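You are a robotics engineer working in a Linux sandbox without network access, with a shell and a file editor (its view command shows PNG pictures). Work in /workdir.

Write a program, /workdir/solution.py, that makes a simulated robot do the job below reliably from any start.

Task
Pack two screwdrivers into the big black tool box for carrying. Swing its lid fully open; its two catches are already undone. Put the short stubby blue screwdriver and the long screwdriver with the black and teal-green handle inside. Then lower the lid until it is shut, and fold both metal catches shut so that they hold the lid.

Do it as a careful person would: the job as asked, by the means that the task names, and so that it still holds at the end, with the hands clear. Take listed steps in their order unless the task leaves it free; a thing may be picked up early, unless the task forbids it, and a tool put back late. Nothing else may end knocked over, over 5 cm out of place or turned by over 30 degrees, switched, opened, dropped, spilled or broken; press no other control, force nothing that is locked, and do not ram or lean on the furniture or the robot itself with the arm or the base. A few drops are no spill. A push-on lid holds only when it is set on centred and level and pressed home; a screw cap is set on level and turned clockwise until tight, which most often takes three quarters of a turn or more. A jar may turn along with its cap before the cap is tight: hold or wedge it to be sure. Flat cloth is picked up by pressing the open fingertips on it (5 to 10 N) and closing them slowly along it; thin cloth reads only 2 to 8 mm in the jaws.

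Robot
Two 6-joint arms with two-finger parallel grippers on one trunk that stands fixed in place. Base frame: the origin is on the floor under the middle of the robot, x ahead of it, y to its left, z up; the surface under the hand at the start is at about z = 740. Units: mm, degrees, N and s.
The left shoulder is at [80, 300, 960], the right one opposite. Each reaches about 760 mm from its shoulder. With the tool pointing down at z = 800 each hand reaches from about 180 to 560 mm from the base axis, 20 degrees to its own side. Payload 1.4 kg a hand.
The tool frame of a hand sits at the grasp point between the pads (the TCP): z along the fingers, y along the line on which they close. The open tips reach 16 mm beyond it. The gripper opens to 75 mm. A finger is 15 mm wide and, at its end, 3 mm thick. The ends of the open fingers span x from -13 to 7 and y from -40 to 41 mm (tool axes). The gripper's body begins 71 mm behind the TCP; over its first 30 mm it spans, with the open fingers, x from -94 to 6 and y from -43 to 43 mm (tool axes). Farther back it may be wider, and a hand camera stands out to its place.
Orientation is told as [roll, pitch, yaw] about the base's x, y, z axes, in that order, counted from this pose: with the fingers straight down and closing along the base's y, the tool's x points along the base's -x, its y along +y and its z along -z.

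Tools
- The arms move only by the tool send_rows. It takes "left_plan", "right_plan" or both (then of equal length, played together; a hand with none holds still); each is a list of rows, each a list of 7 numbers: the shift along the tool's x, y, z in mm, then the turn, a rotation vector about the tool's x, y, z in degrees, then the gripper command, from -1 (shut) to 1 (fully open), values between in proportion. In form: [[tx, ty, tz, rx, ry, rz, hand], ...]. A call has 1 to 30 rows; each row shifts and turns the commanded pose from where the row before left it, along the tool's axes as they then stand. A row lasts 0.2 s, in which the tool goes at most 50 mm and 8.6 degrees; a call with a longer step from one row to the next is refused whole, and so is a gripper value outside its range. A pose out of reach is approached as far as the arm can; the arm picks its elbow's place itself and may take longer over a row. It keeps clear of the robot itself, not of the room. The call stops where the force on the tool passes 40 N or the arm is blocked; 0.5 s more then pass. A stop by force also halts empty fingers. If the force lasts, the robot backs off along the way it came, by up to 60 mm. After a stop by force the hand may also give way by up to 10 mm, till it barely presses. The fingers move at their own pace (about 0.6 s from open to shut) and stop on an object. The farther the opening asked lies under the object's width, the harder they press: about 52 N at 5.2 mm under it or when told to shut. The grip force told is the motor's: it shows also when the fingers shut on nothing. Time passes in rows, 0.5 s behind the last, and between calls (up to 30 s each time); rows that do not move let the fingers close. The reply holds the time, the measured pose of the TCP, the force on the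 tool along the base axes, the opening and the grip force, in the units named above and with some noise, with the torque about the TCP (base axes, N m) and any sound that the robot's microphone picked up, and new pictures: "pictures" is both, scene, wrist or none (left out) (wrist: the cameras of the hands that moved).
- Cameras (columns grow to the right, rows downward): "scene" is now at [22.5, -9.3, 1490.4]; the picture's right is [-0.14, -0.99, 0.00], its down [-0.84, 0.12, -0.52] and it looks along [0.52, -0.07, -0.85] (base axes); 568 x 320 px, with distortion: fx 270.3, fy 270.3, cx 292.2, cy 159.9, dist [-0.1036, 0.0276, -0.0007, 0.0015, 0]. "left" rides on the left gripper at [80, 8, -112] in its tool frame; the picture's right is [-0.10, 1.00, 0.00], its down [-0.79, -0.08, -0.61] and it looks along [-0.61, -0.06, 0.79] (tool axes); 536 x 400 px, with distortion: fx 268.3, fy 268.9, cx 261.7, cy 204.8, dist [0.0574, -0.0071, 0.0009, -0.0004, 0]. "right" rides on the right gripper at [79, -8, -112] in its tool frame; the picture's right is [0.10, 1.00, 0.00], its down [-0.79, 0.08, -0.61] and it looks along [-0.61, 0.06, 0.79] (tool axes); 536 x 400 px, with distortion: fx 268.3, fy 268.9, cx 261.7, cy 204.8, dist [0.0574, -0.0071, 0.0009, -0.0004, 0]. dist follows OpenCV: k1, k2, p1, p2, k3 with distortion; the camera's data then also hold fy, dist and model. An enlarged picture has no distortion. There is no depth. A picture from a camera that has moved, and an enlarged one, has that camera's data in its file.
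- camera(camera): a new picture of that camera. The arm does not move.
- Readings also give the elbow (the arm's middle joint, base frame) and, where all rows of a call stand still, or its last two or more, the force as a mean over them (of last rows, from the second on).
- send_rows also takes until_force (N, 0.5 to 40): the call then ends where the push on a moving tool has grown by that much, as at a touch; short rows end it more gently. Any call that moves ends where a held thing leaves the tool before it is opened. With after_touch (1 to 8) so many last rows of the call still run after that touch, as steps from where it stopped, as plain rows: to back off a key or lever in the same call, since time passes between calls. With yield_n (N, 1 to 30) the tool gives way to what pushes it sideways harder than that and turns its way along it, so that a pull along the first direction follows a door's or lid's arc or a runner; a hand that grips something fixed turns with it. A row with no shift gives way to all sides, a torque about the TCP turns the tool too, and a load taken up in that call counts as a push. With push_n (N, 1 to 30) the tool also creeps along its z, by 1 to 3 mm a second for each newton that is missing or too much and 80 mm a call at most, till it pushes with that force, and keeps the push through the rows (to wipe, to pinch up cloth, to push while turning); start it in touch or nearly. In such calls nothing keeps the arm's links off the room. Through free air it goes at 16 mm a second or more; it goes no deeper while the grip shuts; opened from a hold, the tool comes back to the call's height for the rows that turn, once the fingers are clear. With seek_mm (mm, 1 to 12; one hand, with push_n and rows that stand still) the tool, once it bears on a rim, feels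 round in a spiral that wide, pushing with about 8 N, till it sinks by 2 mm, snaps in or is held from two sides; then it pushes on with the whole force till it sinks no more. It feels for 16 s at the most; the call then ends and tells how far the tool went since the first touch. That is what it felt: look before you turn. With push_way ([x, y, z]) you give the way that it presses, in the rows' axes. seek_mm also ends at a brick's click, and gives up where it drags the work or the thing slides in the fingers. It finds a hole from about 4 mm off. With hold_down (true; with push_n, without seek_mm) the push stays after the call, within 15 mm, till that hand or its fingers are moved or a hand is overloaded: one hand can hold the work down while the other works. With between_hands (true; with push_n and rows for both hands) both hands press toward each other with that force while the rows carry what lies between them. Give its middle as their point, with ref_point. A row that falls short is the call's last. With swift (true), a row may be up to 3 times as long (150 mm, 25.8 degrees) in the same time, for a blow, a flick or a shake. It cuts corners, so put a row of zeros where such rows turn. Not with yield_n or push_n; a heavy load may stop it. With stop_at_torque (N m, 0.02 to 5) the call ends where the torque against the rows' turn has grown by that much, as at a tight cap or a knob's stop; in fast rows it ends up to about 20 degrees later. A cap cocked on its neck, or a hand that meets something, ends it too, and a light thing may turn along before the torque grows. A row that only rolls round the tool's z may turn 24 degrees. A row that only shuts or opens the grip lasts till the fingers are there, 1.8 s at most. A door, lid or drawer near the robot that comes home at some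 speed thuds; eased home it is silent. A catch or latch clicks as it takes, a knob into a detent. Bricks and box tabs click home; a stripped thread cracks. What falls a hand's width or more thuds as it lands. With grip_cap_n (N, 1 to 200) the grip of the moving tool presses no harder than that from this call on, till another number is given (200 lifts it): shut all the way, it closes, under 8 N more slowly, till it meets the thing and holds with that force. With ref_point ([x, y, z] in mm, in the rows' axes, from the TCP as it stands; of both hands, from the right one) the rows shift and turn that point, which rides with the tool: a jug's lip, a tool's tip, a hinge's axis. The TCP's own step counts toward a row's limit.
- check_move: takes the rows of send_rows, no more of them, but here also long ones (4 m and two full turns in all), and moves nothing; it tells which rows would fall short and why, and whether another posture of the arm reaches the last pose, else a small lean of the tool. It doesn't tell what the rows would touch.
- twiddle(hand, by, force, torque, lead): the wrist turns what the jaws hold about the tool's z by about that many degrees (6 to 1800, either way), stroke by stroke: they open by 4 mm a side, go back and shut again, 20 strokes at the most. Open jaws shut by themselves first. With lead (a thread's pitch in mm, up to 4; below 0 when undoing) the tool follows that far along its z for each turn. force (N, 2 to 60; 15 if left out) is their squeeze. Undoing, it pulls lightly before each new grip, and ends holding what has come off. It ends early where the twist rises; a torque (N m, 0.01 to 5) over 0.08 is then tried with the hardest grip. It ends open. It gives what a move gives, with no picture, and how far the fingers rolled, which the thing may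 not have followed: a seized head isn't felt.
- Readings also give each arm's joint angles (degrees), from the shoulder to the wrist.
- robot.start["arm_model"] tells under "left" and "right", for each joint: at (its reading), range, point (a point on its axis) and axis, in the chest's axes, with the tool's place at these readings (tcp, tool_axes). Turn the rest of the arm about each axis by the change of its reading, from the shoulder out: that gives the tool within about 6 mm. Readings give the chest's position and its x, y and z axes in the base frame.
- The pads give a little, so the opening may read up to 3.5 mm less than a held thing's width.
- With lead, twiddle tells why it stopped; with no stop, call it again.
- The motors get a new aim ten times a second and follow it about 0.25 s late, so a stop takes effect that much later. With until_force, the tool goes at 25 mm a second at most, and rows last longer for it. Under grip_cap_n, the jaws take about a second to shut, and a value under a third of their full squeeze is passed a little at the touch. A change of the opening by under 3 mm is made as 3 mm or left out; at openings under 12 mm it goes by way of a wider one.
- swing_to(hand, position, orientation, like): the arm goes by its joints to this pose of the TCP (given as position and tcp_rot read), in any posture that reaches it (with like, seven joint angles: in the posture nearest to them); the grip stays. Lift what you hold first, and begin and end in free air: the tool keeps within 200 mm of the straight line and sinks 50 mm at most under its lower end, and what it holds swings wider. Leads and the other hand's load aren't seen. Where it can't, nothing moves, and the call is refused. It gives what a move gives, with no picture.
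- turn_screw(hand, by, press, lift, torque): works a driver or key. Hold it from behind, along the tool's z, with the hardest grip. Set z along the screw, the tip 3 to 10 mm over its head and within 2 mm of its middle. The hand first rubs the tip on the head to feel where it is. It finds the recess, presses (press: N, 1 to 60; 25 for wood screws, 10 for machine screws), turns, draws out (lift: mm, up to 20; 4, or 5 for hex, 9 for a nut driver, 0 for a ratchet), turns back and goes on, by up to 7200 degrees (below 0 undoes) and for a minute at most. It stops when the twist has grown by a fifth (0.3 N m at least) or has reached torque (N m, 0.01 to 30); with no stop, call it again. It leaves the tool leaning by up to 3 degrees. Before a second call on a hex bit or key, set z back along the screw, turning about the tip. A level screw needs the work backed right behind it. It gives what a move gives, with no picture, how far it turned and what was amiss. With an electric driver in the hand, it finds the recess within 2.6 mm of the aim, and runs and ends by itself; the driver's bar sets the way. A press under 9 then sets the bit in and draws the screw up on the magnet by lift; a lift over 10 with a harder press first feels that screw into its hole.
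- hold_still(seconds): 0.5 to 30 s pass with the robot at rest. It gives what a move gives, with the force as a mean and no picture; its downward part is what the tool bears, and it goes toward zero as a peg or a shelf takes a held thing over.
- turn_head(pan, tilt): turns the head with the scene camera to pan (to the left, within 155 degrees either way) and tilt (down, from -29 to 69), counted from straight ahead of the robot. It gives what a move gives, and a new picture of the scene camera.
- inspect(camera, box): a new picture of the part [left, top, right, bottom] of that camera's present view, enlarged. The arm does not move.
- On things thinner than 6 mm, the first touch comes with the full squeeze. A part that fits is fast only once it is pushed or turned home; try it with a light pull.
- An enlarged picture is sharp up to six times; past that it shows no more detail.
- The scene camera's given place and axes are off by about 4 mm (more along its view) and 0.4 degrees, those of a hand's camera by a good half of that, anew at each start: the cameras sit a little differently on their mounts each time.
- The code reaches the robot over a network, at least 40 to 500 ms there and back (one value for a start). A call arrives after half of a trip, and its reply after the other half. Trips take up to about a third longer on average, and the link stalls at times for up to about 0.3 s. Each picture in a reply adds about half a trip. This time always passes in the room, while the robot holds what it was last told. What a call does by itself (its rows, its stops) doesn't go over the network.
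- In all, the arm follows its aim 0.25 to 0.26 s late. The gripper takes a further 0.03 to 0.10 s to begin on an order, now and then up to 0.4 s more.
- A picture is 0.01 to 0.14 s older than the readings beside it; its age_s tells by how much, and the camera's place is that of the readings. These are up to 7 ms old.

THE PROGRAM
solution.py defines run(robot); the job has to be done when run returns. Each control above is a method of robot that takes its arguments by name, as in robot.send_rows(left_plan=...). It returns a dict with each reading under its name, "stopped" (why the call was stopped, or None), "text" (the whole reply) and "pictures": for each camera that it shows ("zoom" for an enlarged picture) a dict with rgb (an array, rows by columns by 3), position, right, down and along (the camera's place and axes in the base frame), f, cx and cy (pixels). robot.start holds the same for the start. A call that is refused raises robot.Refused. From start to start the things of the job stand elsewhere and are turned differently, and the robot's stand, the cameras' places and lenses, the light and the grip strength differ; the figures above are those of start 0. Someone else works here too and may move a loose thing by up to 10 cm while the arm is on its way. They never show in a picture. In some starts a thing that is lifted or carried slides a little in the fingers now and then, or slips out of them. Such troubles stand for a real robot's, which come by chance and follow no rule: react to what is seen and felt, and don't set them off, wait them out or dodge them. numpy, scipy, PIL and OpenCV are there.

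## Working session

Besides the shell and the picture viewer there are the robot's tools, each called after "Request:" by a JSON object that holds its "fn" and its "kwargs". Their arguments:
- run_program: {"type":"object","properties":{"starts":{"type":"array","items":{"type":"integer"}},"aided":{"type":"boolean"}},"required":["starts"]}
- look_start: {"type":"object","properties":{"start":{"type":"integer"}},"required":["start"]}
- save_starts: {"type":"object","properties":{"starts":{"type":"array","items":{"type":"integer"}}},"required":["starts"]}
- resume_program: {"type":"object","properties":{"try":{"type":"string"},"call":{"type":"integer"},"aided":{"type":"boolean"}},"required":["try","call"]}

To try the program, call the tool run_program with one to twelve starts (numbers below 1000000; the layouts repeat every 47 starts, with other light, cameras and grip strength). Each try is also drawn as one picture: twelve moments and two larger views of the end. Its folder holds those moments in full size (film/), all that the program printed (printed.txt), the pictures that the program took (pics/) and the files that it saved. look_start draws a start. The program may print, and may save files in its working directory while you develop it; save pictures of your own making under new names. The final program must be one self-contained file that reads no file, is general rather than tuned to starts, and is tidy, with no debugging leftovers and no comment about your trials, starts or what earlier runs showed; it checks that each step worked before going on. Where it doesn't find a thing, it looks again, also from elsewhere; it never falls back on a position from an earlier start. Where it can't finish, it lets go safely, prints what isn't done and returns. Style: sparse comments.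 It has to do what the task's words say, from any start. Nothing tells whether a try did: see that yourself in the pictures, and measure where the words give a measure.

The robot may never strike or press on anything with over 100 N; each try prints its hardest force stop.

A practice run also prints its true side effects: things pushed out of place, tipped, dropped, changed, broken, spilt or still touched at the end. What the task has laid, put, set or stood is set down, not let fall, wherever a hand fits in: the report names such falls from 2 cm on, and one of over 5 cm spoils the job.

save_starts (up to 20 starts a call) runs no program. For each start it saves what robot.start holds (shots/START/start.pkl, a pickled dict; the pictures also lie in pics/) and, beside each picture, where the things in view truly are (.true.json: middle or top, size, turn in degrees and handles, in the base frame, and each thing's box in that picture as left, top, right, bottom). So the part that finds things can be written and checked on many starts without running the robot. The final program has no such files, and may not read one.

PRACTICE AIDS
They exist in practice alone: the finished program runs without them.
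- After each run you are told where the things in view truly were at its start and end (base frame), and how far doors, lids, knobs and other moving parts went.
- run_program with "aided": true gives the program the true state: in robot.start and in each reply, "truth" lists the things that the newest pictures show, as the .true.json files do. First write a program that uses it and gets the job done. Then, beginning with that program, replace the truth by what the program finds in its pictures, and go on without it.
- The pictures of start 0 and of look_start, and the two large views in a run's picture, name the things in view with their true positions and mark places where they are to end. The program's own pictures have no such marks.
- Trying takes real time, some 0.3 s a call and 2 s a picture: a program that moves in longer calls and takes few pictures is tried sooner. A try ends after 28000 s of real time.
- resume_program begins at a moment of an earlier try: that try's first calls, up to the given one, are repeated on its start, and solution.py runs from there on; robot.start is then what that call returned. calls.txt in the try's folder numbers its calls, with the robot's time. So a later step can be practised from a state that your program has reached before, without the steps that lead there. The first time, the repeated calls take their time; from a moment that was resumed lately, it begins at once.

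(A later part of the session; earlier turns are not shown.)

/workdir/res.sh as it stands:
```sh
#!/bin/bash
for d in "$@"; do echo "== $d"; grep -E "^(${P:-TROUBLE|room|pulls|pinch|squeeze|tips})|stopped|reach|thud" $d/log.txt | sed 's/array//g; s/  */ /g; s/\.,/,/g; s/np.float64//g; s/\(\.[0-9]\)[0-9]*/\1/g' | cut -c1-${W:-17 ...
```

Request:
{"fn": "run_program", "kwargs": {"starts": [27,3,10,39,17,45], "aided": true}}

```text
start 27: the program ran to its end; ended at 309 s after 123 calls; force stops 0; side effects: none; picture: runs/024_start27/film.png
truly, at the start (base frame, mm): tool box lid middle [595.0, 72.0, 896.0], turned to -0.0 degrees (shut 0.0, open 105.0); stubby screwdriver middle [610.0, -90.0, 755.0], turned 90.0 degrees; tool box middle [595.0, 67.0, 801.0], turned -179.0 degrees; screwdriver middle [476.0, -177.0, 756.0], turned 94.0 degrees; tool box left catch middle [702.0, 196.0, 835.0], turned to 60.0 degrees (shut 0.0, open 60.0); tool box right catch middle [482.0, 191.0, 835.0], turned to 60.0 degrees (shut 0.0, open 60.0); fan connector middle [502.0, -285.0, 743.0], turned 173.0 degrees; washer bag middle [448.0, -260.0, 748.0]; dusting brush middle [405.0, 370.0, 748.0], turned -178.0 degrees; washer middle [451.0, -237.0, 741.0], turned 90.0 degrees; fan lead middle [533.0, -222.0, 742.0]; case fan rotor middle [592.0, -257.0, 753.0], turned to -0.0 degrees (shut 0.0, open 360.0); case fan middle [592.0, -257.0, 752.0], turned 118.0 degrees; washer middle [440.0, -225.0, 741.0], turned 90.0 degrees; computer middle [479.0, -486.0, 922.0], turned 85.0 degrees; sponge middle [370.0, 470.0, 756.0]
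truly, at the end (base frame, mm): tool box lid middle [596.0, 71.0, 896.0], turned to -0.0 degrees (shut 0.0, open 105.0); tool box middle [596.0, 66.0, 801.0], turned -179.0 degrees; tool box left catch middle [703.0, 178.0, 854.0], turned to 0.0 degrees (shut 0.0, open 60.0); tool box right catch middle [483.0, 172.0, 854.0], turned to 0.0 degrees (shut 0.0, open 60.0); central radiator screw middle [460.0, -358.0, 989.0], turned to 720.0 degrees (shut 720.0, open 0.0); dusting brush middle [405.0, 370.0, 748.0], turned -178.0 degrees; washer bag middle [448.0, -260.0, 748.0]; washer middle [440.0, -225.0, 741.0], turned 90.0 degrees; washer middle [451.0, -237.0, 741.0], turned 90.0 degrees; computer middle [479.0, -486.0, 922.0], turned 85.0 degrees; sponge middle [370.0, 470.0, 756.0]; supply switch middle [321.0, -474.0, 800.0], turned to -10.0 degrees (shut -10.0, open 10.0); warranty leaflet middle [385.0, -105.0, 740.0], its own corners [[433.0, -165.0, 740.0], [427.0, -40.0, 741.0], [337.0, -45.0, 740.0], [343.0, -170.0, 740.0]], 100% lying open; fan connector middle [502.0, -285.0, 743.0], turned 173.0 degrees; fan lead middle [533.0, -222.0, 742.0]; case fan rotor middle [592.0, -257.0, 753.0], turned to -0.0 degrees (shut 0.0, open 360.0)
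truly, parts that move: tool box lid turns from 0 (shut) to 105 (open) degrees: -0 at the start, -0 to 105 on the way, -0 at the end; tool box left catch turns from 0 (shut) to 60 (open) degrees: 60 at the start, 0 to 60 on the way, 0 at the end; tool box right catch turns from 0 (shut) to 60 (open) degrees: 60 at the start, -0 to 60 on the way, 0 at the end; case fan rotor turns from 0 (shut) to 360 (open) degrees: -0 at the start, -0 to -0 on the way, -0 at the end; speed dial turns from 0 (shut) to 270 (open) degrees: 0 at the start, 0 to 0 on the way, 0 at the end; tester switch turns from -10 (shut) to 10 (open) degrees: -10 at the start, -10 to -10 on the way, -10 at the end; supply switch turns from -10 (shut) to 10 (open) degrees: -10 at the start, -10 to -10 on the way, -10 at the end; dock switch turns from -10 (shut) to 10 (open) degrees: -10 at the start, -10 to -10 on the way, -10 at the end
Both screwdrivers are in the box, its lid is shut and both catches have clicked.

start 3: the program ran to its end; ended at 326 s after 136 calls; force stops 0; side effects: none; picture: runs/024_start3/film.png
truly, at the start (base frame, mm): tool box lid middle [689.0, 76.0, 896.0], turned to -0.0 degrees (shut 0.0, open 105.0); stubby screwdriver middle [610.0, -140.0, 755.0], turned 90.0 degrees; tool box middle [688.0, 71.0, 801.0], turned 174.0 degrees; screwdriver middle [476.0, -227.0, 756.0], turned 94.0 degrees; tool box left catch middle [811.0, 185.0, 835.0], turned to 60.0 degrees (shut 0.0, open 60.0); tool box right catch middle [593.0, 209.0, 835.0], turned to 60.0 degrees (shut 0.0, open 60.0); dusting brush middle [405.0, 320.0, 748.0], turned -178.0 degrees; washer bag middle [448.0, -310.0, 748.0]; washer middle [440.0, -275.0, 741.0], turned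 90.0 degrees; washer middle [451.0, -287.0, 741.0], turned 90.0 degrees; sponge middle [370.0, 420.0, 756.0]; fan connector middle [502.0, -335.0, 743.0], turned 173.0 degrees; fan lead middle [533.0, -272.0, 742.0]; warranty leaflet middle [385.0, -151.0, 740.0], its own corners [[431.0, -213.0, 740.0], [428.0, -88.0, 740.0], [338.0, -90.0, 740.0], [341.0, -215.0, 741.0]], 100% lying open; computer middle [479.0, -536.0, 922.0], turned 85.0 degrees; drive dock middle [606.0, 350.0, 773.0], turned 90.0 degrees
truly, at the end (base frame, mm): tool box lid middle [675.0, -81.0, 959.0], turned to 105.0 degrees (shut 0.0, open 105.0); stubby screwdriver middle [586.0, 77.0, 759.0], turned 81.0 degrees; tool box middle [690.0, 79.0, 801.0], turned 175.0 degrees; screwdriver middle [673.0, 153.0, 760.0], turned 83.0 degrees; tool box left catch middle [811.0, 195.0, 835.0], turned to 60.0 degrees (shut 0.0, open 60.0); tool box right catch middle [592.0, 215.0, 835.0], turned to 60.0 degrees (shut 0.0, open 60.0); dusting brush middle [405.0, 320.0, 748.0], turned -178.0 degrees; sponge middle [370.0, 420.0, 756.0]; spray bottle trigger middle [388.0, 541.0, 965.0], turned to -0.0 degrees (shut 0.0, open 20.0); washer bag middle [448.0, -310.0, 748.0]; washer middle [440.0, -275.0, 741.0], turned 90.0 degrees; washer middle [451.0, -287.0, 741.0], turned 90.0 degrees; warranty leaflet middle [384.0, -151.0, 740.0], its own corners [[431.0, -213.0, 740.0], [428.0, -88.0, 741.0], [338.0, -90.0, 740.0], [341.0, -215.0, 740.0]], 100% lying open; computer middle [479.0, -536.0, 922.0], turned 85.0 degrees; fan connector middle [502.0, -335.0, 743.0], turned 173.0 degrees; spray bottle middle [375.0, 575.0, 875.0], turned 110.0 degrees
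truly, parts that move: tool box lid turns from 0 (shut) to 105 (open) degrees: -0 at the start, -0 to 105 on the way, 105 at the end; tool box left catch turns from 0 (shut) to 60 (open) degrees: 60 at the start, 60 to 60 on the way, 60 at the end; tool box right catch turns from 0 (shut) to 60 (open) degrees: 60 at the start, 60 to 60 on the way, 60 at the end; central radiator screw turns from 720 (shut) to 0 (open) degrees: 720 at the start, 720 to 720 on the way, 720 at the end; case fan rotor turns from 0 (shut) to 360 (open) degrees: -0 at the start, -0 to -0 on the way, -0 at the end; speed dial turns from 0 (shut) to 270 (open) degrees: 0 at the start, 0 to 0 on the way, 0 at the end; dock switch turns from -10 (shut) to 10 (open) degrees: -10 at the start, -10 to -10 on the way, -10 at the end; tester switch turns from -10 (shut) to 10 (open) degrees: -10 at the start, -10 to -10 on the way, -10 at the end
Hitch: the hand missed the lid's bar.
Hitch: the hand missed the lid's bar.
Hitch: the hand missed the lid's bar.
Hitch: the hand missed the lid's bar.
Hitch: the hand missed the lid's bar.
Hitch: the hand missed the lid's bar.
Not done: shutting the lid; folding the near catch; folding the far catch; leaving the box in its place; drawing the hands back.

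start 10: the program ran to its end; ended at 384 s after 183 calls; force stops 0; side effects: tool box was pushed out of place; leaflet was pushed out of place; picture: runs/024_start10/film.png
truly, at the start (base frame, mm): tool box lid middle [640.0, 100.0, 896.0], turned to -0.0 degrees (shut 0.0, open 105.0); stubby screwdriver middle [660.0, -90.0, 755.0], turned 90.0 degrees; tool box middle [640.0, 95.0, 801.0], turned 178.0 degrees; screwdriver middle [526.0, -177.0, 756.0], turned 94.0 degrees; tool box left catch middle [755.0, 217.0, 835.0], turned to 60.0 degrees (shut 0.0, open 60.0); tool box right catch middle [535.0, 226.0, 835.0], turned to 60.0 degrees (shut 0.0, open 60.0); dusting brush middle [455.0, 370.0, 748.0], turned -178.0 degrees; washer middle [490.0, -225.0, 741.0], turned 90.0 degrees; washer bag middle [498.0, -260.0, 748.0]; washer middle [501.0, -237.0, 741.0], turned 90.0 degrees; warranty leaflet middle [435.0, -101.0, 740.0], its own corners [[481.0, -163.0, 740.0], [478.0, -38.0, 740.0], [388.0, -40.0, 740.0], [391.0, -165.0, 741.0]], 100% lying open; sponge middle [420.0, 470.0, 756.0]; fan connector middle [552.0, -285.0, 743.0], turned 173.0 degrees; fan lead middle [583.0, -222.0, 742.0]; computer middle [529.0, -486.0, 922.0], turned 85.0 degrees; case fan rotor middle [642.0, -257.0, 753.0], turned to -0.0 degrees (shut 0.0, open 360.0)
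truly, at the end (base frame, mm): tool box lid middle [613.0, 44.0, 896.0], turned to -0.0 degrees (shut 0.0, open 105.0); stubby screwdriver middle [583.0, -143.0, 755.0], turned -168.0 degrees; tool box middle [614.0, 40.0, 801.0], turned -168.0 degrees; screwdriver middle [525.0, -184.0, 756.0], turned 88.0 degrees; tool box left catch middle [694.0, 187.0, 835.0], turned to 60.0 degrees (shut 0.0, open 60.0); tool box right catch middle [479.0, 140.0, 835.0], turned to 60.0 degrees (shut 0.0, open 60.0); dusting brush middle [455.0, 370.0, 748.0], turned -178.0 degrees; warranty leaflet middle [444.0, -154.0, 747.0], its own corners [[490.0, -214.0, 740.0], [489.0, -97.0, 746.0], [400.0, -97.0, 740.0], [400.0, -215.0, 741.0]], 98% lying open; sponge middle [420.0, 470.0, 756.0]; washer bag middle [498.0, -260.0, 748.0]; supply switch middle [371.0, -474.0, 800.0], turned to -10.0 degrees (shut -10.0, open 10.0); computer middle [529.0, -486.0, 922.0], turned 85.0 degrees; fan connector middle [552.0, -285.0, 743.0], turned 173.0 degrees; fan lead middle [583.0, -222.0, 742.0]; spray bottle middle [425.0, 625.0, 875.0], turned 110.0 degrees; case fan rotor middle [642.0, -257.0, 753.0], turned to 0.0 degrees (shut 0.0, open 360.0)
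truly, parts that move: tool box lid turns from 0 (shut) to 105 (open) degrees: -0 at the start, -0 to 105 on the way, -0 at the end; tool box left catch turns from 0 (shut) to 60 (open) degrees: 60 at the start, 60 to 60 on the way, 60 at the end; tool box right catch turns from 0 (shut) to 60 (open) degrees: 60 at the start, 60 to 60 on the way, 60 at the end; case fan rotor turns from 0 (shut) to 360 (open) degrees: -0 at the start, -0 to -0 on the way, 0 at the end; supply switch turns from -10 (shut) to 10 (open) degrees: -10 at the start, -10 to -10 on the way, -10 at the end; dock switch turns from -10 (shut) to 10 (open) degrees: -10 at the start, -10 to -10 on the way, -10 at the end; speed dial turns from 0 (shut) to 270 (open) degrees: 0 at the start, 0 to 0 on the way, 0 at the end; tester switch turns from -10 (shut) to 10 (open) degrees: -10 at the start, -10 to -10 on the way, -10 at the end
Hitch: the lid stands at -0 degrees.
Hitch: the hand cannot get at the stubby screwdriver.
Hitch: the stubby screwdriver is not in the hand.
Hitch: the stubby screwdriver is not in the hand.
Hitch: the stubby screwdriver is not in the hand.
Hitch: the stubby screwdriver is not in the hand.
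Hitch: the stubby screwdriver is not in the hand.
Not done: packing the stubby screwdriver; packing the long screwdriver; shutting the lid; folding the near catch; folding the far catch; leaving the box in its place; drawing the hands back.

start 39: the program ran to its end; ended at 307 s after 134 calls; force stops 2, the hardest at 40 N; side effects: none; picture: runs/024_start39/film.png
truly, at the start (base frame, mm): tool box lid middle [545.0, 144.0, 896.0], turned to -0.0 degrees (shut 0.0, open 105.0); stubby screwdriver middle [560.0, -90.0, 755.0], turned 90.0 degrees; tool box middle [545.0, 149.0, 801.0], turned -1.0 degrees; screwdriver middle [426.0, -177.0, 756.0], turned 94.0 degrees; tool box left catch middle [433.0, 23.0, 835.0], turned to 60.0 degrees (shut 0.0, open 60.0); tool box right catch middle [653.0, 21.0, 835.0], turned to 60.0 degrees (shut 0.0, open 60.0); washer bag middle [398.0, -260.0, 748.0]; washer middle [390.0, -225.0, 741.0], turned 90.0 degrees; washer middle [401.0, -237.0, 741.0], turned 90.0 degrees; fan connector middle [452.0, -285.0, 743.0], turned 173.0 degrees; fan lead middle [483.0, -222.0, 742.0]; dusting brush middle [355.0, 370.0, 748.0], turned -178.0 degrees; warranty leaflet middle [335.0, -101.0, 740.0], its own corners [[381.0, -163.0, 740.0], [378.0, -38.0, 740.0], [288.0, -40.0, 740.0], [291.0, -165.0, 741.0]], 100% lying open; case fan rotor middle [542.0, -257.0, 753.0], turned to -0.0 degrees (shut 0.0, open 360.0); case fan middle [542.0, -257.0, 752.0], turned 118.0 degrees; drive dock middle [556.0, 400.0, 773.0], turned 90.0 degrees
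truly, at the end (base frame, mm): tool box lid middle [587.0, 144.0, 896.0], turned to -0.0 degrees (shut 0.0, open 105.0); tool box middle [587.0, 149.0, 801.0], turned -5.0 degrees; tool box left catch middle [469.0, 49.0, 854.0], turned to 0.0 degrees (shut 0.0, open 60.0); tool box right catch middle [688.0, 32.0, 854.0], turned to 0.0 degrees (shut 0.0, open 60.0); central radiator screw middle [410.0, -358.0, 989.0], turned to 720.0 degrees (shut 720.0, open 0.0); dusting brush middle [355.0, 370.0, 748.0], turned -178.0 degrees; washer bag middle [398.0, -260.0, 748.0]; washer middle [390.0, -225.0, 741.0], turned 90.0 degrees; washer middle [401.0, -237.0, 741.0], turned 90.0 degrees; computer middle [429.0, -486.0, 922.0], turned 85.0 degrees; fan connector middle [452.0, -285.0, 743.0], turned 173.0 degrees; sponge middle [320.0, 470.0, 756.0]; warranty leaflet middle [343.0, -110.0, 740.0], its own corners [[388.0, -173.0, 740.0], [388.0, -48.0, 741.0], [298.0, -48.0, 740.0], [298.0, -173.0, 740.0]], 100% lying open; fan lead middle [483.0, -222.0, 742.0]; memory module middle [421.0, -503.0, 869.0], turned 85.0 degrees; memory module middle [435.0, -504.0, 869.0], turned 85.0 degrees
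truly, parts that move: tool box lid turns from 0 (shut) to 105 (open) degrees: -0 at the start, -0 to 105 on the way, -0 at the end; tool box left catch turns from 0 (shut) to 60 (open) degrees: 60 at the start, 0 to 60 on the way, 0 at the end; tool box right catch turns from 0 (shut) to 60 (open) degrees: 60 at the start, 0 to 60 on the way, 0 at the end; case fan rotor turns from 0 (shut) to 360 (open) degrees: -0 at the start, -0 to -0 on the way, -0 at the end; central radiator screw turns from 720 (shut) to 0 (open) degrees: 720 at the start, 720 to 720 on the way, 720 at the end; dock switch turns from -10 (shut) to 10 (open) degrees: -10 at the start, -10 to -10 on the way, -10 at the end; spray bottle trigger turns from 0 (shut) to 20 (open) degrees: -0 at the start, -0 to -0 on the way, -0 at the end; supply switch turns from -10 (shut) to 10 (open) degrees: -10 at the start, -10 to -10 on the way, -10 at the end
Hitch: the left arm was stopped on its way.
Hitch: the left arm was stopped on its way.
Both screwdrivers are in the box, its lid is shut and both catches have clicked.

start 17: the program ran to its end; ended at 266 s after 107 calls; force stops 0; side effects: none; picture: runs/024_start17/film.png
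truly, at the start (base frame, mm): tool box lid middle [601.0, -1.0, 896.0], turned to -0.0 degrees (shut 0.0, open 105.0); stubby screwdriver middle [610.0, -190.0, 755.0], turned 90.0 degrees; tool box middle [600.0, -6.0, 801.0], turned 173.0 degrees; screwdriver middle [476.0, -277.0, 756.0], turned 94.0 degrees; tool box left catch middle [725.0, 107.0, 835.0], turned to 60.0 degrees (shut 0.0, open 60.0); tool box right catch middle [506.0, 133.0, 835.0], turned to 60.0 degrees (shut 0.0, open 60.0); dusting brush middle [405.0, 270.0, 748.0], turned -178.0 degrees; sponge middle [370.0, 370.0, 756.0]; washer middle [440.0, -325.0, 741.0], turned 90.0 degrees; washer middle [451.0, -337.0, 741.0], turned 90.0 degrees; washer bag middle [448.0, -360.0, 748.0]; warranty leaflet middle [385.0, -201.0, 740.0], its own corners [[431.0, -263.0, 740.0], [428.0, -138.0, 740.0], [338.0, -140.0, 740.0], [341.0, -265.0, 741.0]], 100% lying open; fan lead middle [533.0, -322.0, 742.0]; drive dock middle [606.0, 300.0, 773.0], turned 90.0 degrees; dock cord middle [524.0, 437.0, 746.0]; spray bottle middle [375.0, 525.0, 875.0], turned 110.0 degrees
truly, at the end (base frame, mm): tool box lid middle [601.0, -3.0, 896.0], turned to -0.0 degrees (shut 0.0, open 105.0); tool box middle [600.0, -8.0, 801.0], turned 173.0 degrees; tool box left catch middle [723.0, 87.0, 854.0], turned to 0.0 degrees (shut 0.0, open 60.0); tool box right catch middle [504.0, 114.0, 854.0], turned to 0.0 degrees (shut 0.0, open 60.0); spray bottle trigger middle [388.0, 491.0, 965.0], turned to -0.0 degrees (shut 0.0, open 20.0); central radiator screw middle [460.0, -458.0, 989.0], turned to 720.0 degrees (shut 720.0, open 0.0); sponge middle [370.0, 370.0, 756.0]; dusting brush middle [405.0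, 270.0, 748.0], turned -178.0 degrees; warranty leaflet middle [384.0, -201.0, 740.0], its own corners [[431.0, -263.0, 740.0], [428.0, -138.0, 741.0], [338.0, -140.0, 740.0], [341.0, -265.0, 740.0]], 100% lying open; washer middle [440.0, -325.0, 741.0], turned 90.0 degrees; spray bottle middle [375.0, 525.0, 875.0], turned 110.0 degrees; washer bag middle [448.0, -360.0, 748.0]; fan connector middle [502.0, -385.0, 743.0], turned 173.0 degrees; fan lead middle [533.0, -322.0, 742.0]; front radiator screw middle [572.0, -468.0, 989.0], turned to 720.0 degrees (shut 720.0, open 0.0); dock cord middle [524.0, 437.0, 746.0]
truly, parts that move: tool box lid turns from 0 (shut) to 105 (open) degrees: -0 at the start, -0 to 105 on the way, -0 at the end; tool box left catch turns from 0 (shut) to 60 (open) degrees: 60 at the start, -0 to 60 on the way, 0 at the end; tool box right catch turns from 0 (shut) to 60 (open) degrees: 60 at the start, 0 to 60 on the way, 0 at the end; case fan rotor turns from 0 (shut) to 360 (open) degrees: -0 at the start, -0 to -0 on the way, -0 at the end; speed dial turns from 0 (shut) to 270 (open) degrees: 0 at the start, 0 to 0 on the way, 0 at the end; dock switch turns from -10 (shut) to 10 (open) degrees: -10 at the start, -10 to -10 on the way, -10 at the end; spray bottle trigger turns from 0 (shut) to 20 (open) degrees: -0 at the start, -0 to -0 on the way, -0 at the end; central radiator screw turns from 720 (shut) to 0 (open) degrees: 720 at the start, 720 to 720 on the way, 720 at the end
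Both screwdrivers are in the box, its lid is shut and both catches have clicked.

start 45: the program ran to its end; ended at 328 s after 139 calls; force stops 0; side effects: none; picture: runs/024_start45/film.png
truly, at the start (base frame, mm): tool box lid middle [600.0, 107.0, 896.0], turned to -0.0 degrees (shut 0.0, open 105.0); stubby screwdriver middle [610.0, -90.0, 755.0], turned 90.0 degrees; tool box middle [599.0, 112.0, 801.0], turned 11.0 degrees; screwdriver middle [476.0, -177.0, 756.0], turned 94.0 degrees; tool box left catch middle [515.0, -33.0, 835.0], turned to 60.0 degrees (shut 0.0, open 60.0); tool box right catch middle [731.0, 8.0, 835.0], turned to 60.0 degrees (shut 0.0, open 60.0); fan connector middle [502.0, -285.0, 743.0], turned 173.0 degrees; washer bag middle [448.0, -260.0, 748.0]; dusting brush middle [405.0, 370.0, 748.0], turned -178.0 degrees; washer middle [451.0, -237.0, 741.0], turned 90.0 degrees; fan lead middle [533.0, -222.0, 742.0]; case fan rotor middle [592.0, -257.0, 753.0], turned to -0.0 degrees (shut 0.0, open 360.0); case fan middle [592.0, -257.0, 752.0], turned 118.0 degrees; washer middle [440.0, -225.0, 741.0], turned 90.0 degrees; computer middle [479.0, -486.0, 922.0], turned 85.0 degrees; sponge middle [370.0, 470.0, 756.0]
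truly, at the end (base frame, mm): tool box lid middle [605.0, 113.0, 896.0], turned to -0.0 degrees (shut 0.0, open 105.0); tool box middle [604.0, 118.0, 801.0], turned 11.0 degrees; tool box left catch middle [516.0, -10.0, 854.0], turned to 0.0 degrees (shut 0.0, open 60.0); tool box right catch middle [732.0, 31.0, 854.0], turned to 0.0 degrees (shut 0.0, open 60.0); central radiator screw middle [460.0, -358.0, 989.0], turned to 720.0 degrees (shut 720.0, open 0.0); dusting brush middle [405.0, 370.0, 748.0], turned -178.0 degrees; washer bag middle [448.0, -260.0, 748.0]; sponge middle [370.0, 470.0, 756.0]; computer middle [479.0, -486.0, 922.0], turned 85.0 degrees; supply switch middle [321.0, -474.0, 800.0], turned to -10.0 degrees (shut -10.0, open 10.0); warranty leaflet middle [384.0, -101.0, 740.0], its own corners [[431.0, -163.0, 740.0], [428.0, -38.0, 741.0], [338.0, -40.0, 740.0], [341.0, -165.0, 740.0]], 100% lying open; fan connector middle [502.0, -285.0, 743.0], turned 173.0 degrees; fan lead middle [533.0, -222.0, 742.0]; drive dock middle [606.0, 400.0, 773.0], turned 90.0 degrees; case fan rotor middle [592.0, -257.0, 753.0], turned to -0.0 degrees (shut 0.0, open 360.0); spray bottle middle [375.0, 625.0, 875.0], turned 110.0 degrees
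truly, parts that move: tool box lid turns from 0 (shut) to 105 (open) degrees: -0 at the start, -0 to 105 on the way, -0 at the end; tool box left catch turns from 0 (shut) to 60 (open) degrees: 60 at the start, 0 to 60 on the way, 0 at the end; tool box right catch turns from 0 (shut) to 60 (open) degrees: 60 at the start, 0 to 60 on the way, 0 at the end; case fan rotor turns from 0 (shut) to 360 (open) degrees: -0 at the start, -0 to -0 on the way, -0 at the end; central radiator screw turns from 720 (shut) to 0 (open) degrees: 720 at the start, 720 to 720 on the way, 720 at the end; dock switch turns from -10 (shut) to 10 (open) degrees: -10 at the start, -10 to -10 on the way, -10 at the end; speed dial turns from 0 (shut) to 270 (open) degrees: 0 at the start, 0 to 0 on the way, 0 at the end; tester switch turns from -10 (shut) to 10 (open) degrees: -10 at the start, -10 to -10 on the way, -10 at the end
Both screwdrivers are in the box, its lid is shut and both catches have clicked.
```

```bash
cd /workdir; P="TROUBLE|room|squeeze|pick|put|grasp" W=130 ./res.sh runs/024*
```

```text
== runs/024_start10
 r t41.5 p[ 562 -129 1003] lag[ 4 2 -2] F[ 3 1 -1] w36.2 box [621.0, 57.0] -176.0 -0.0 60.0 60.0 heard: thud
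TROUBLE the lid stands at -0 degrees
room 88.7 10 11.6 [-30. -45. 0.]
pick stubby screwdriver 9.8 37 0.0 [11.4 16.8 1.3]
grasp miss [ 3.5 -0.5 -3. ]
put miss [ 4.5 -0.1 -1. ]
room 25.0 5 4.9 [-60. -45. 0.]
 r t150.7 p[600 42 930] lag[-15 -2 -16] F[-5 -2 -1] w15.0 box [615.0, 51.0] -171.0 -0.0 60.0 60.0 heard: thud
pick stubby screwdriver 0.0 28 0.0 [ 0.1 -0. 1.6]
grasp miss [ 1.8 1.5 -6.3]
put miss [18. 5.8 14. ]
pick stubby screwdriver 241.9 37 0.0 [ 2.7 25. 0.1]
TROUBLE the hand cannot get at the stubby screwdriver
room 241.9 10 134.1 [-90. -30. 0.]
pick stubby screwdriver 87.0 18 0.0 [8.8 9.4 1.2]
grasp miss [-3.1 23.8 42. ]
TROUBLE the stubby screwdriver is not in the hand
room 237.2 10 125.8 [-90. -30. 0.]
pick stubby screwdriver 87.0 18 0.0 [8.8 9.4 1.2]
grasp miss [-2.1 23.5 42.1]
TROUBLE the stubby screwdriver is not in the hand
room 237.2 10 125.8 [-90. -30. 0.]
pick stubby screwdriver 87.0 18 0.0 [8.8 9.4 1.2]
grasp miss [-2.2 22.2 43.3]
TROUBLE the stubby screwdriver is not in the hand
room 237.2 10 125.8 [-90. -30. 0.]
pick stubby screwdriver 87.0 18 0.0 [8.8 9.4 1.2]
grasp miss [-2.5 22.9 42.7]
TROUBLE the stubby screwdriver is not in the hand
room 237.2 10 125.8 [-90. -30. 0.]
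pick stubby screwdriver 87.0 18 0.0 [8.8 9.4 1.2]
grasp miss [-2.7 23.9 42. ]
TROUBLE the stubby screwdriver is not in the hand
== runs/024_start17
pick stubby screwdriver 12.8 37 0.0 [ 5.7 25. 0. ]
grasp miss [ 3.5 -0.3 -1.6]
put 4.9 [-38.2 15. -13.9 -26.1 -17.4 6.6]
put miss [4.3 3.8 2.3]
pick long screwdriver 0.0 18 -36.0 [0.1 0. 0.5]
grasp miss [-1.4 -0.2 -7.4]
put 18.5 [ -3.9 -5. 14.2 -105.7 41.5 6.9]
put miss [ 4.7 4.3 -0.3]
 l t226.9 p[510 109 899] lag[ 2 -8 19] F[-1 0 1] w37.8 box [600.0, -7.0] 173.0 -0.0 60.0 0.0 stopped in row 10 (left hand): the he
squeeze 65 134 15.8 1
 l t256.6 p[708 90 908] lag[ 0 -8 23] F[1 0 0] w36.1 box [600.0, -8.0] 173.0 -0.0 -0.0 0.0 stopped in row 14 (left hand): the held
squeeze 65 134 6.0 2
== runs/024_start27
room 50.9 10 8.8 [ 0. -45. 0.]
pick stubby screwdriver 4.1 37 0.0 [11. 13.2 0.6]
grasp miss [ 1.6 -0.9 -2.2]
put miss [ 6.9 -0.7 -0.2]
pick stubby screwdriver 7.5 37 0.0 [-7.4 20.6 0. ]
grasp miss [ 4.4 -0.3 -0.4]
put 3.3 [-18.1 12.4 -3.6 -16.8 6. 2.9]
put miss [3.1 4.6 0.6]
pick long screwdriver 0.0 18 -36.0 [0.6 1.3 0. ]
grasp miss [ 0.8 1. -7.2]
put 19.7 [ -21.3 -4.9 12.3 -106.2 0.3 13.3]
put miss [ 3.9 3.3 -3.1]
 l t274.2 p[489 169 892] lag[ 1 -5 18] F[0 0 0] w38.8 box [596.0, 67.0] -178.0 -0.0 60.0 -0.0 stopped in row 14 (left hand): the h
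squeeze 65 134 18.6 1
 l t298.2 p[699 172 894] lag[ 4 -8 18] F[ 0 1 -1] w43.3 box [596.0, 66.0] -179.0 -0.0 0.0 0.0 stopped in row 8 (left hand): the he
squeeze 65 134 6.6 2
== runs/024_start3
pick stubby screwdriver 4.1 18 0.0 [-7.1 15.1 0. ]
grasp miss [ 3.7 1. -3.3]
put 25.3 [ 9. 23.1 -13.9 -127.8 -24.1 31.3]
put miss [ 3.2 3.1 -2. ]
pick long screwdriver 0.0 37 -36.0 [ 0. -0.3 1. ]
grasp miss [ 1.4 -0.2 -6. ]
put 40.1 [ -0.3 2.4 26.9 -95.1 54.4 23.1]
put miss [3.5 0.3 1.6]
TROUBLE the hand missed the lid's bar
TROUBLE the hand missed the lid's bar
TROUBLE the hand missed the lid's bar
TROUBLE the hand missed the lid's bar
TROUBLE the hand missed the lid's bar
TROUBLE the hand missed the lid's bar
== runs/024_start39
 l t54.7 p[ 440 354 1046] lag[103 34 99] F[-1 1 2] w35.8 box [545.0, 149.0] -1.0 105.0 60.0 60.0 stopped in row 30 (left hand): th
TROUBLE the left arm was stopped on its way
pick stubby screwdriver 0.0 28 0.0 [0.3 0. 1.4]
grasp miss [ 2. 1.1 -5.8]
put 1.6 [ 28.9 19.5 8.9 -14.1 -24.2 30.8]
put miss [2.9 5.8 4.7]
 l t106.8 p[323 320 990] lag[-15 1 45] F[ 0 -1 -3] w35.8 box [555.0, 145.0] -1.0 105.0 60.0 60.0 stopped in row 17 (left hand): th
TROUBLE the left arm was stopped on its way
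pick long screwdriver 0.0 37 0.0 [ 0. -0.3 1. ]
grasp miss [ 5.4 1.3 -7.2]
put 14.1 [ 15.7 4.5 10.2 -21.9 19.3 34. ]
put miss [ 6. 5.8 -0.7]
 l t179.2 p[348 320 963] lag[11 0 29] F[-4 0 -1] w47.8 box [575.0, 144.0] -2.0 105.0 60.0 60.0 stopped in row 1 (left hand): the f
 r t254.7 p[485 52 896] lag[ 4 8 19] F[-1 1 0] w39.8 box [586.0, 148.0] -5.0 -0.0 0.0 60.0 stopped in row 11 (right hand): the hel
squeeze 65 134 12.6 1
squeeze 65 134 5.4 1
 r t296.4 p[686 37 907] lag[ 6 16 30] F[0 0 0] w27.6 box [587.0, 149.0] -5.0 -0.0 0.0 0.0 stopped in row 9 (right hand): the held 
squeeze 85 139 7.0 2
== runs/024_start45
pick stubby screwdriver 4.4 28 0.0 [ 5.7 14.5 0.4]
grasp miss [ 3.5 0. -4.4]
put 0.7 [-28.6 14.7 18.5 0.6 -24.6 16.4]
put miss [ 0.5 2.5 -4.2]
pick long screwdriver 0.0 28 -36.0 [0.1 0. 0.5]
grasp miss [ 1. 0.6 -7.5]
put 24.9 [ -9.8 -4.9 11.6 -107.6 2.5 12.7]
put miss [ 4.6 5.3 -1. ]
 r t218.8 p[517 -13 893] lag[ 5 2 18] F[2 0 0] w37.1 box [598.0, 116.0] 10.0 -0.0 0.0 60.0 stopped in row 11 (right hand): the hel
squeeze 65 134 12.5 1
 r t285.5 p[675 19 887] lag[ 6 5 25] F[ 5 2 -1] w33.0 box [562.0, 114.0] 11.0 -0.0 0.0 0.0 stopped in row 10 (right hand): the hel
squeeze 65 134 5.8 2
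```

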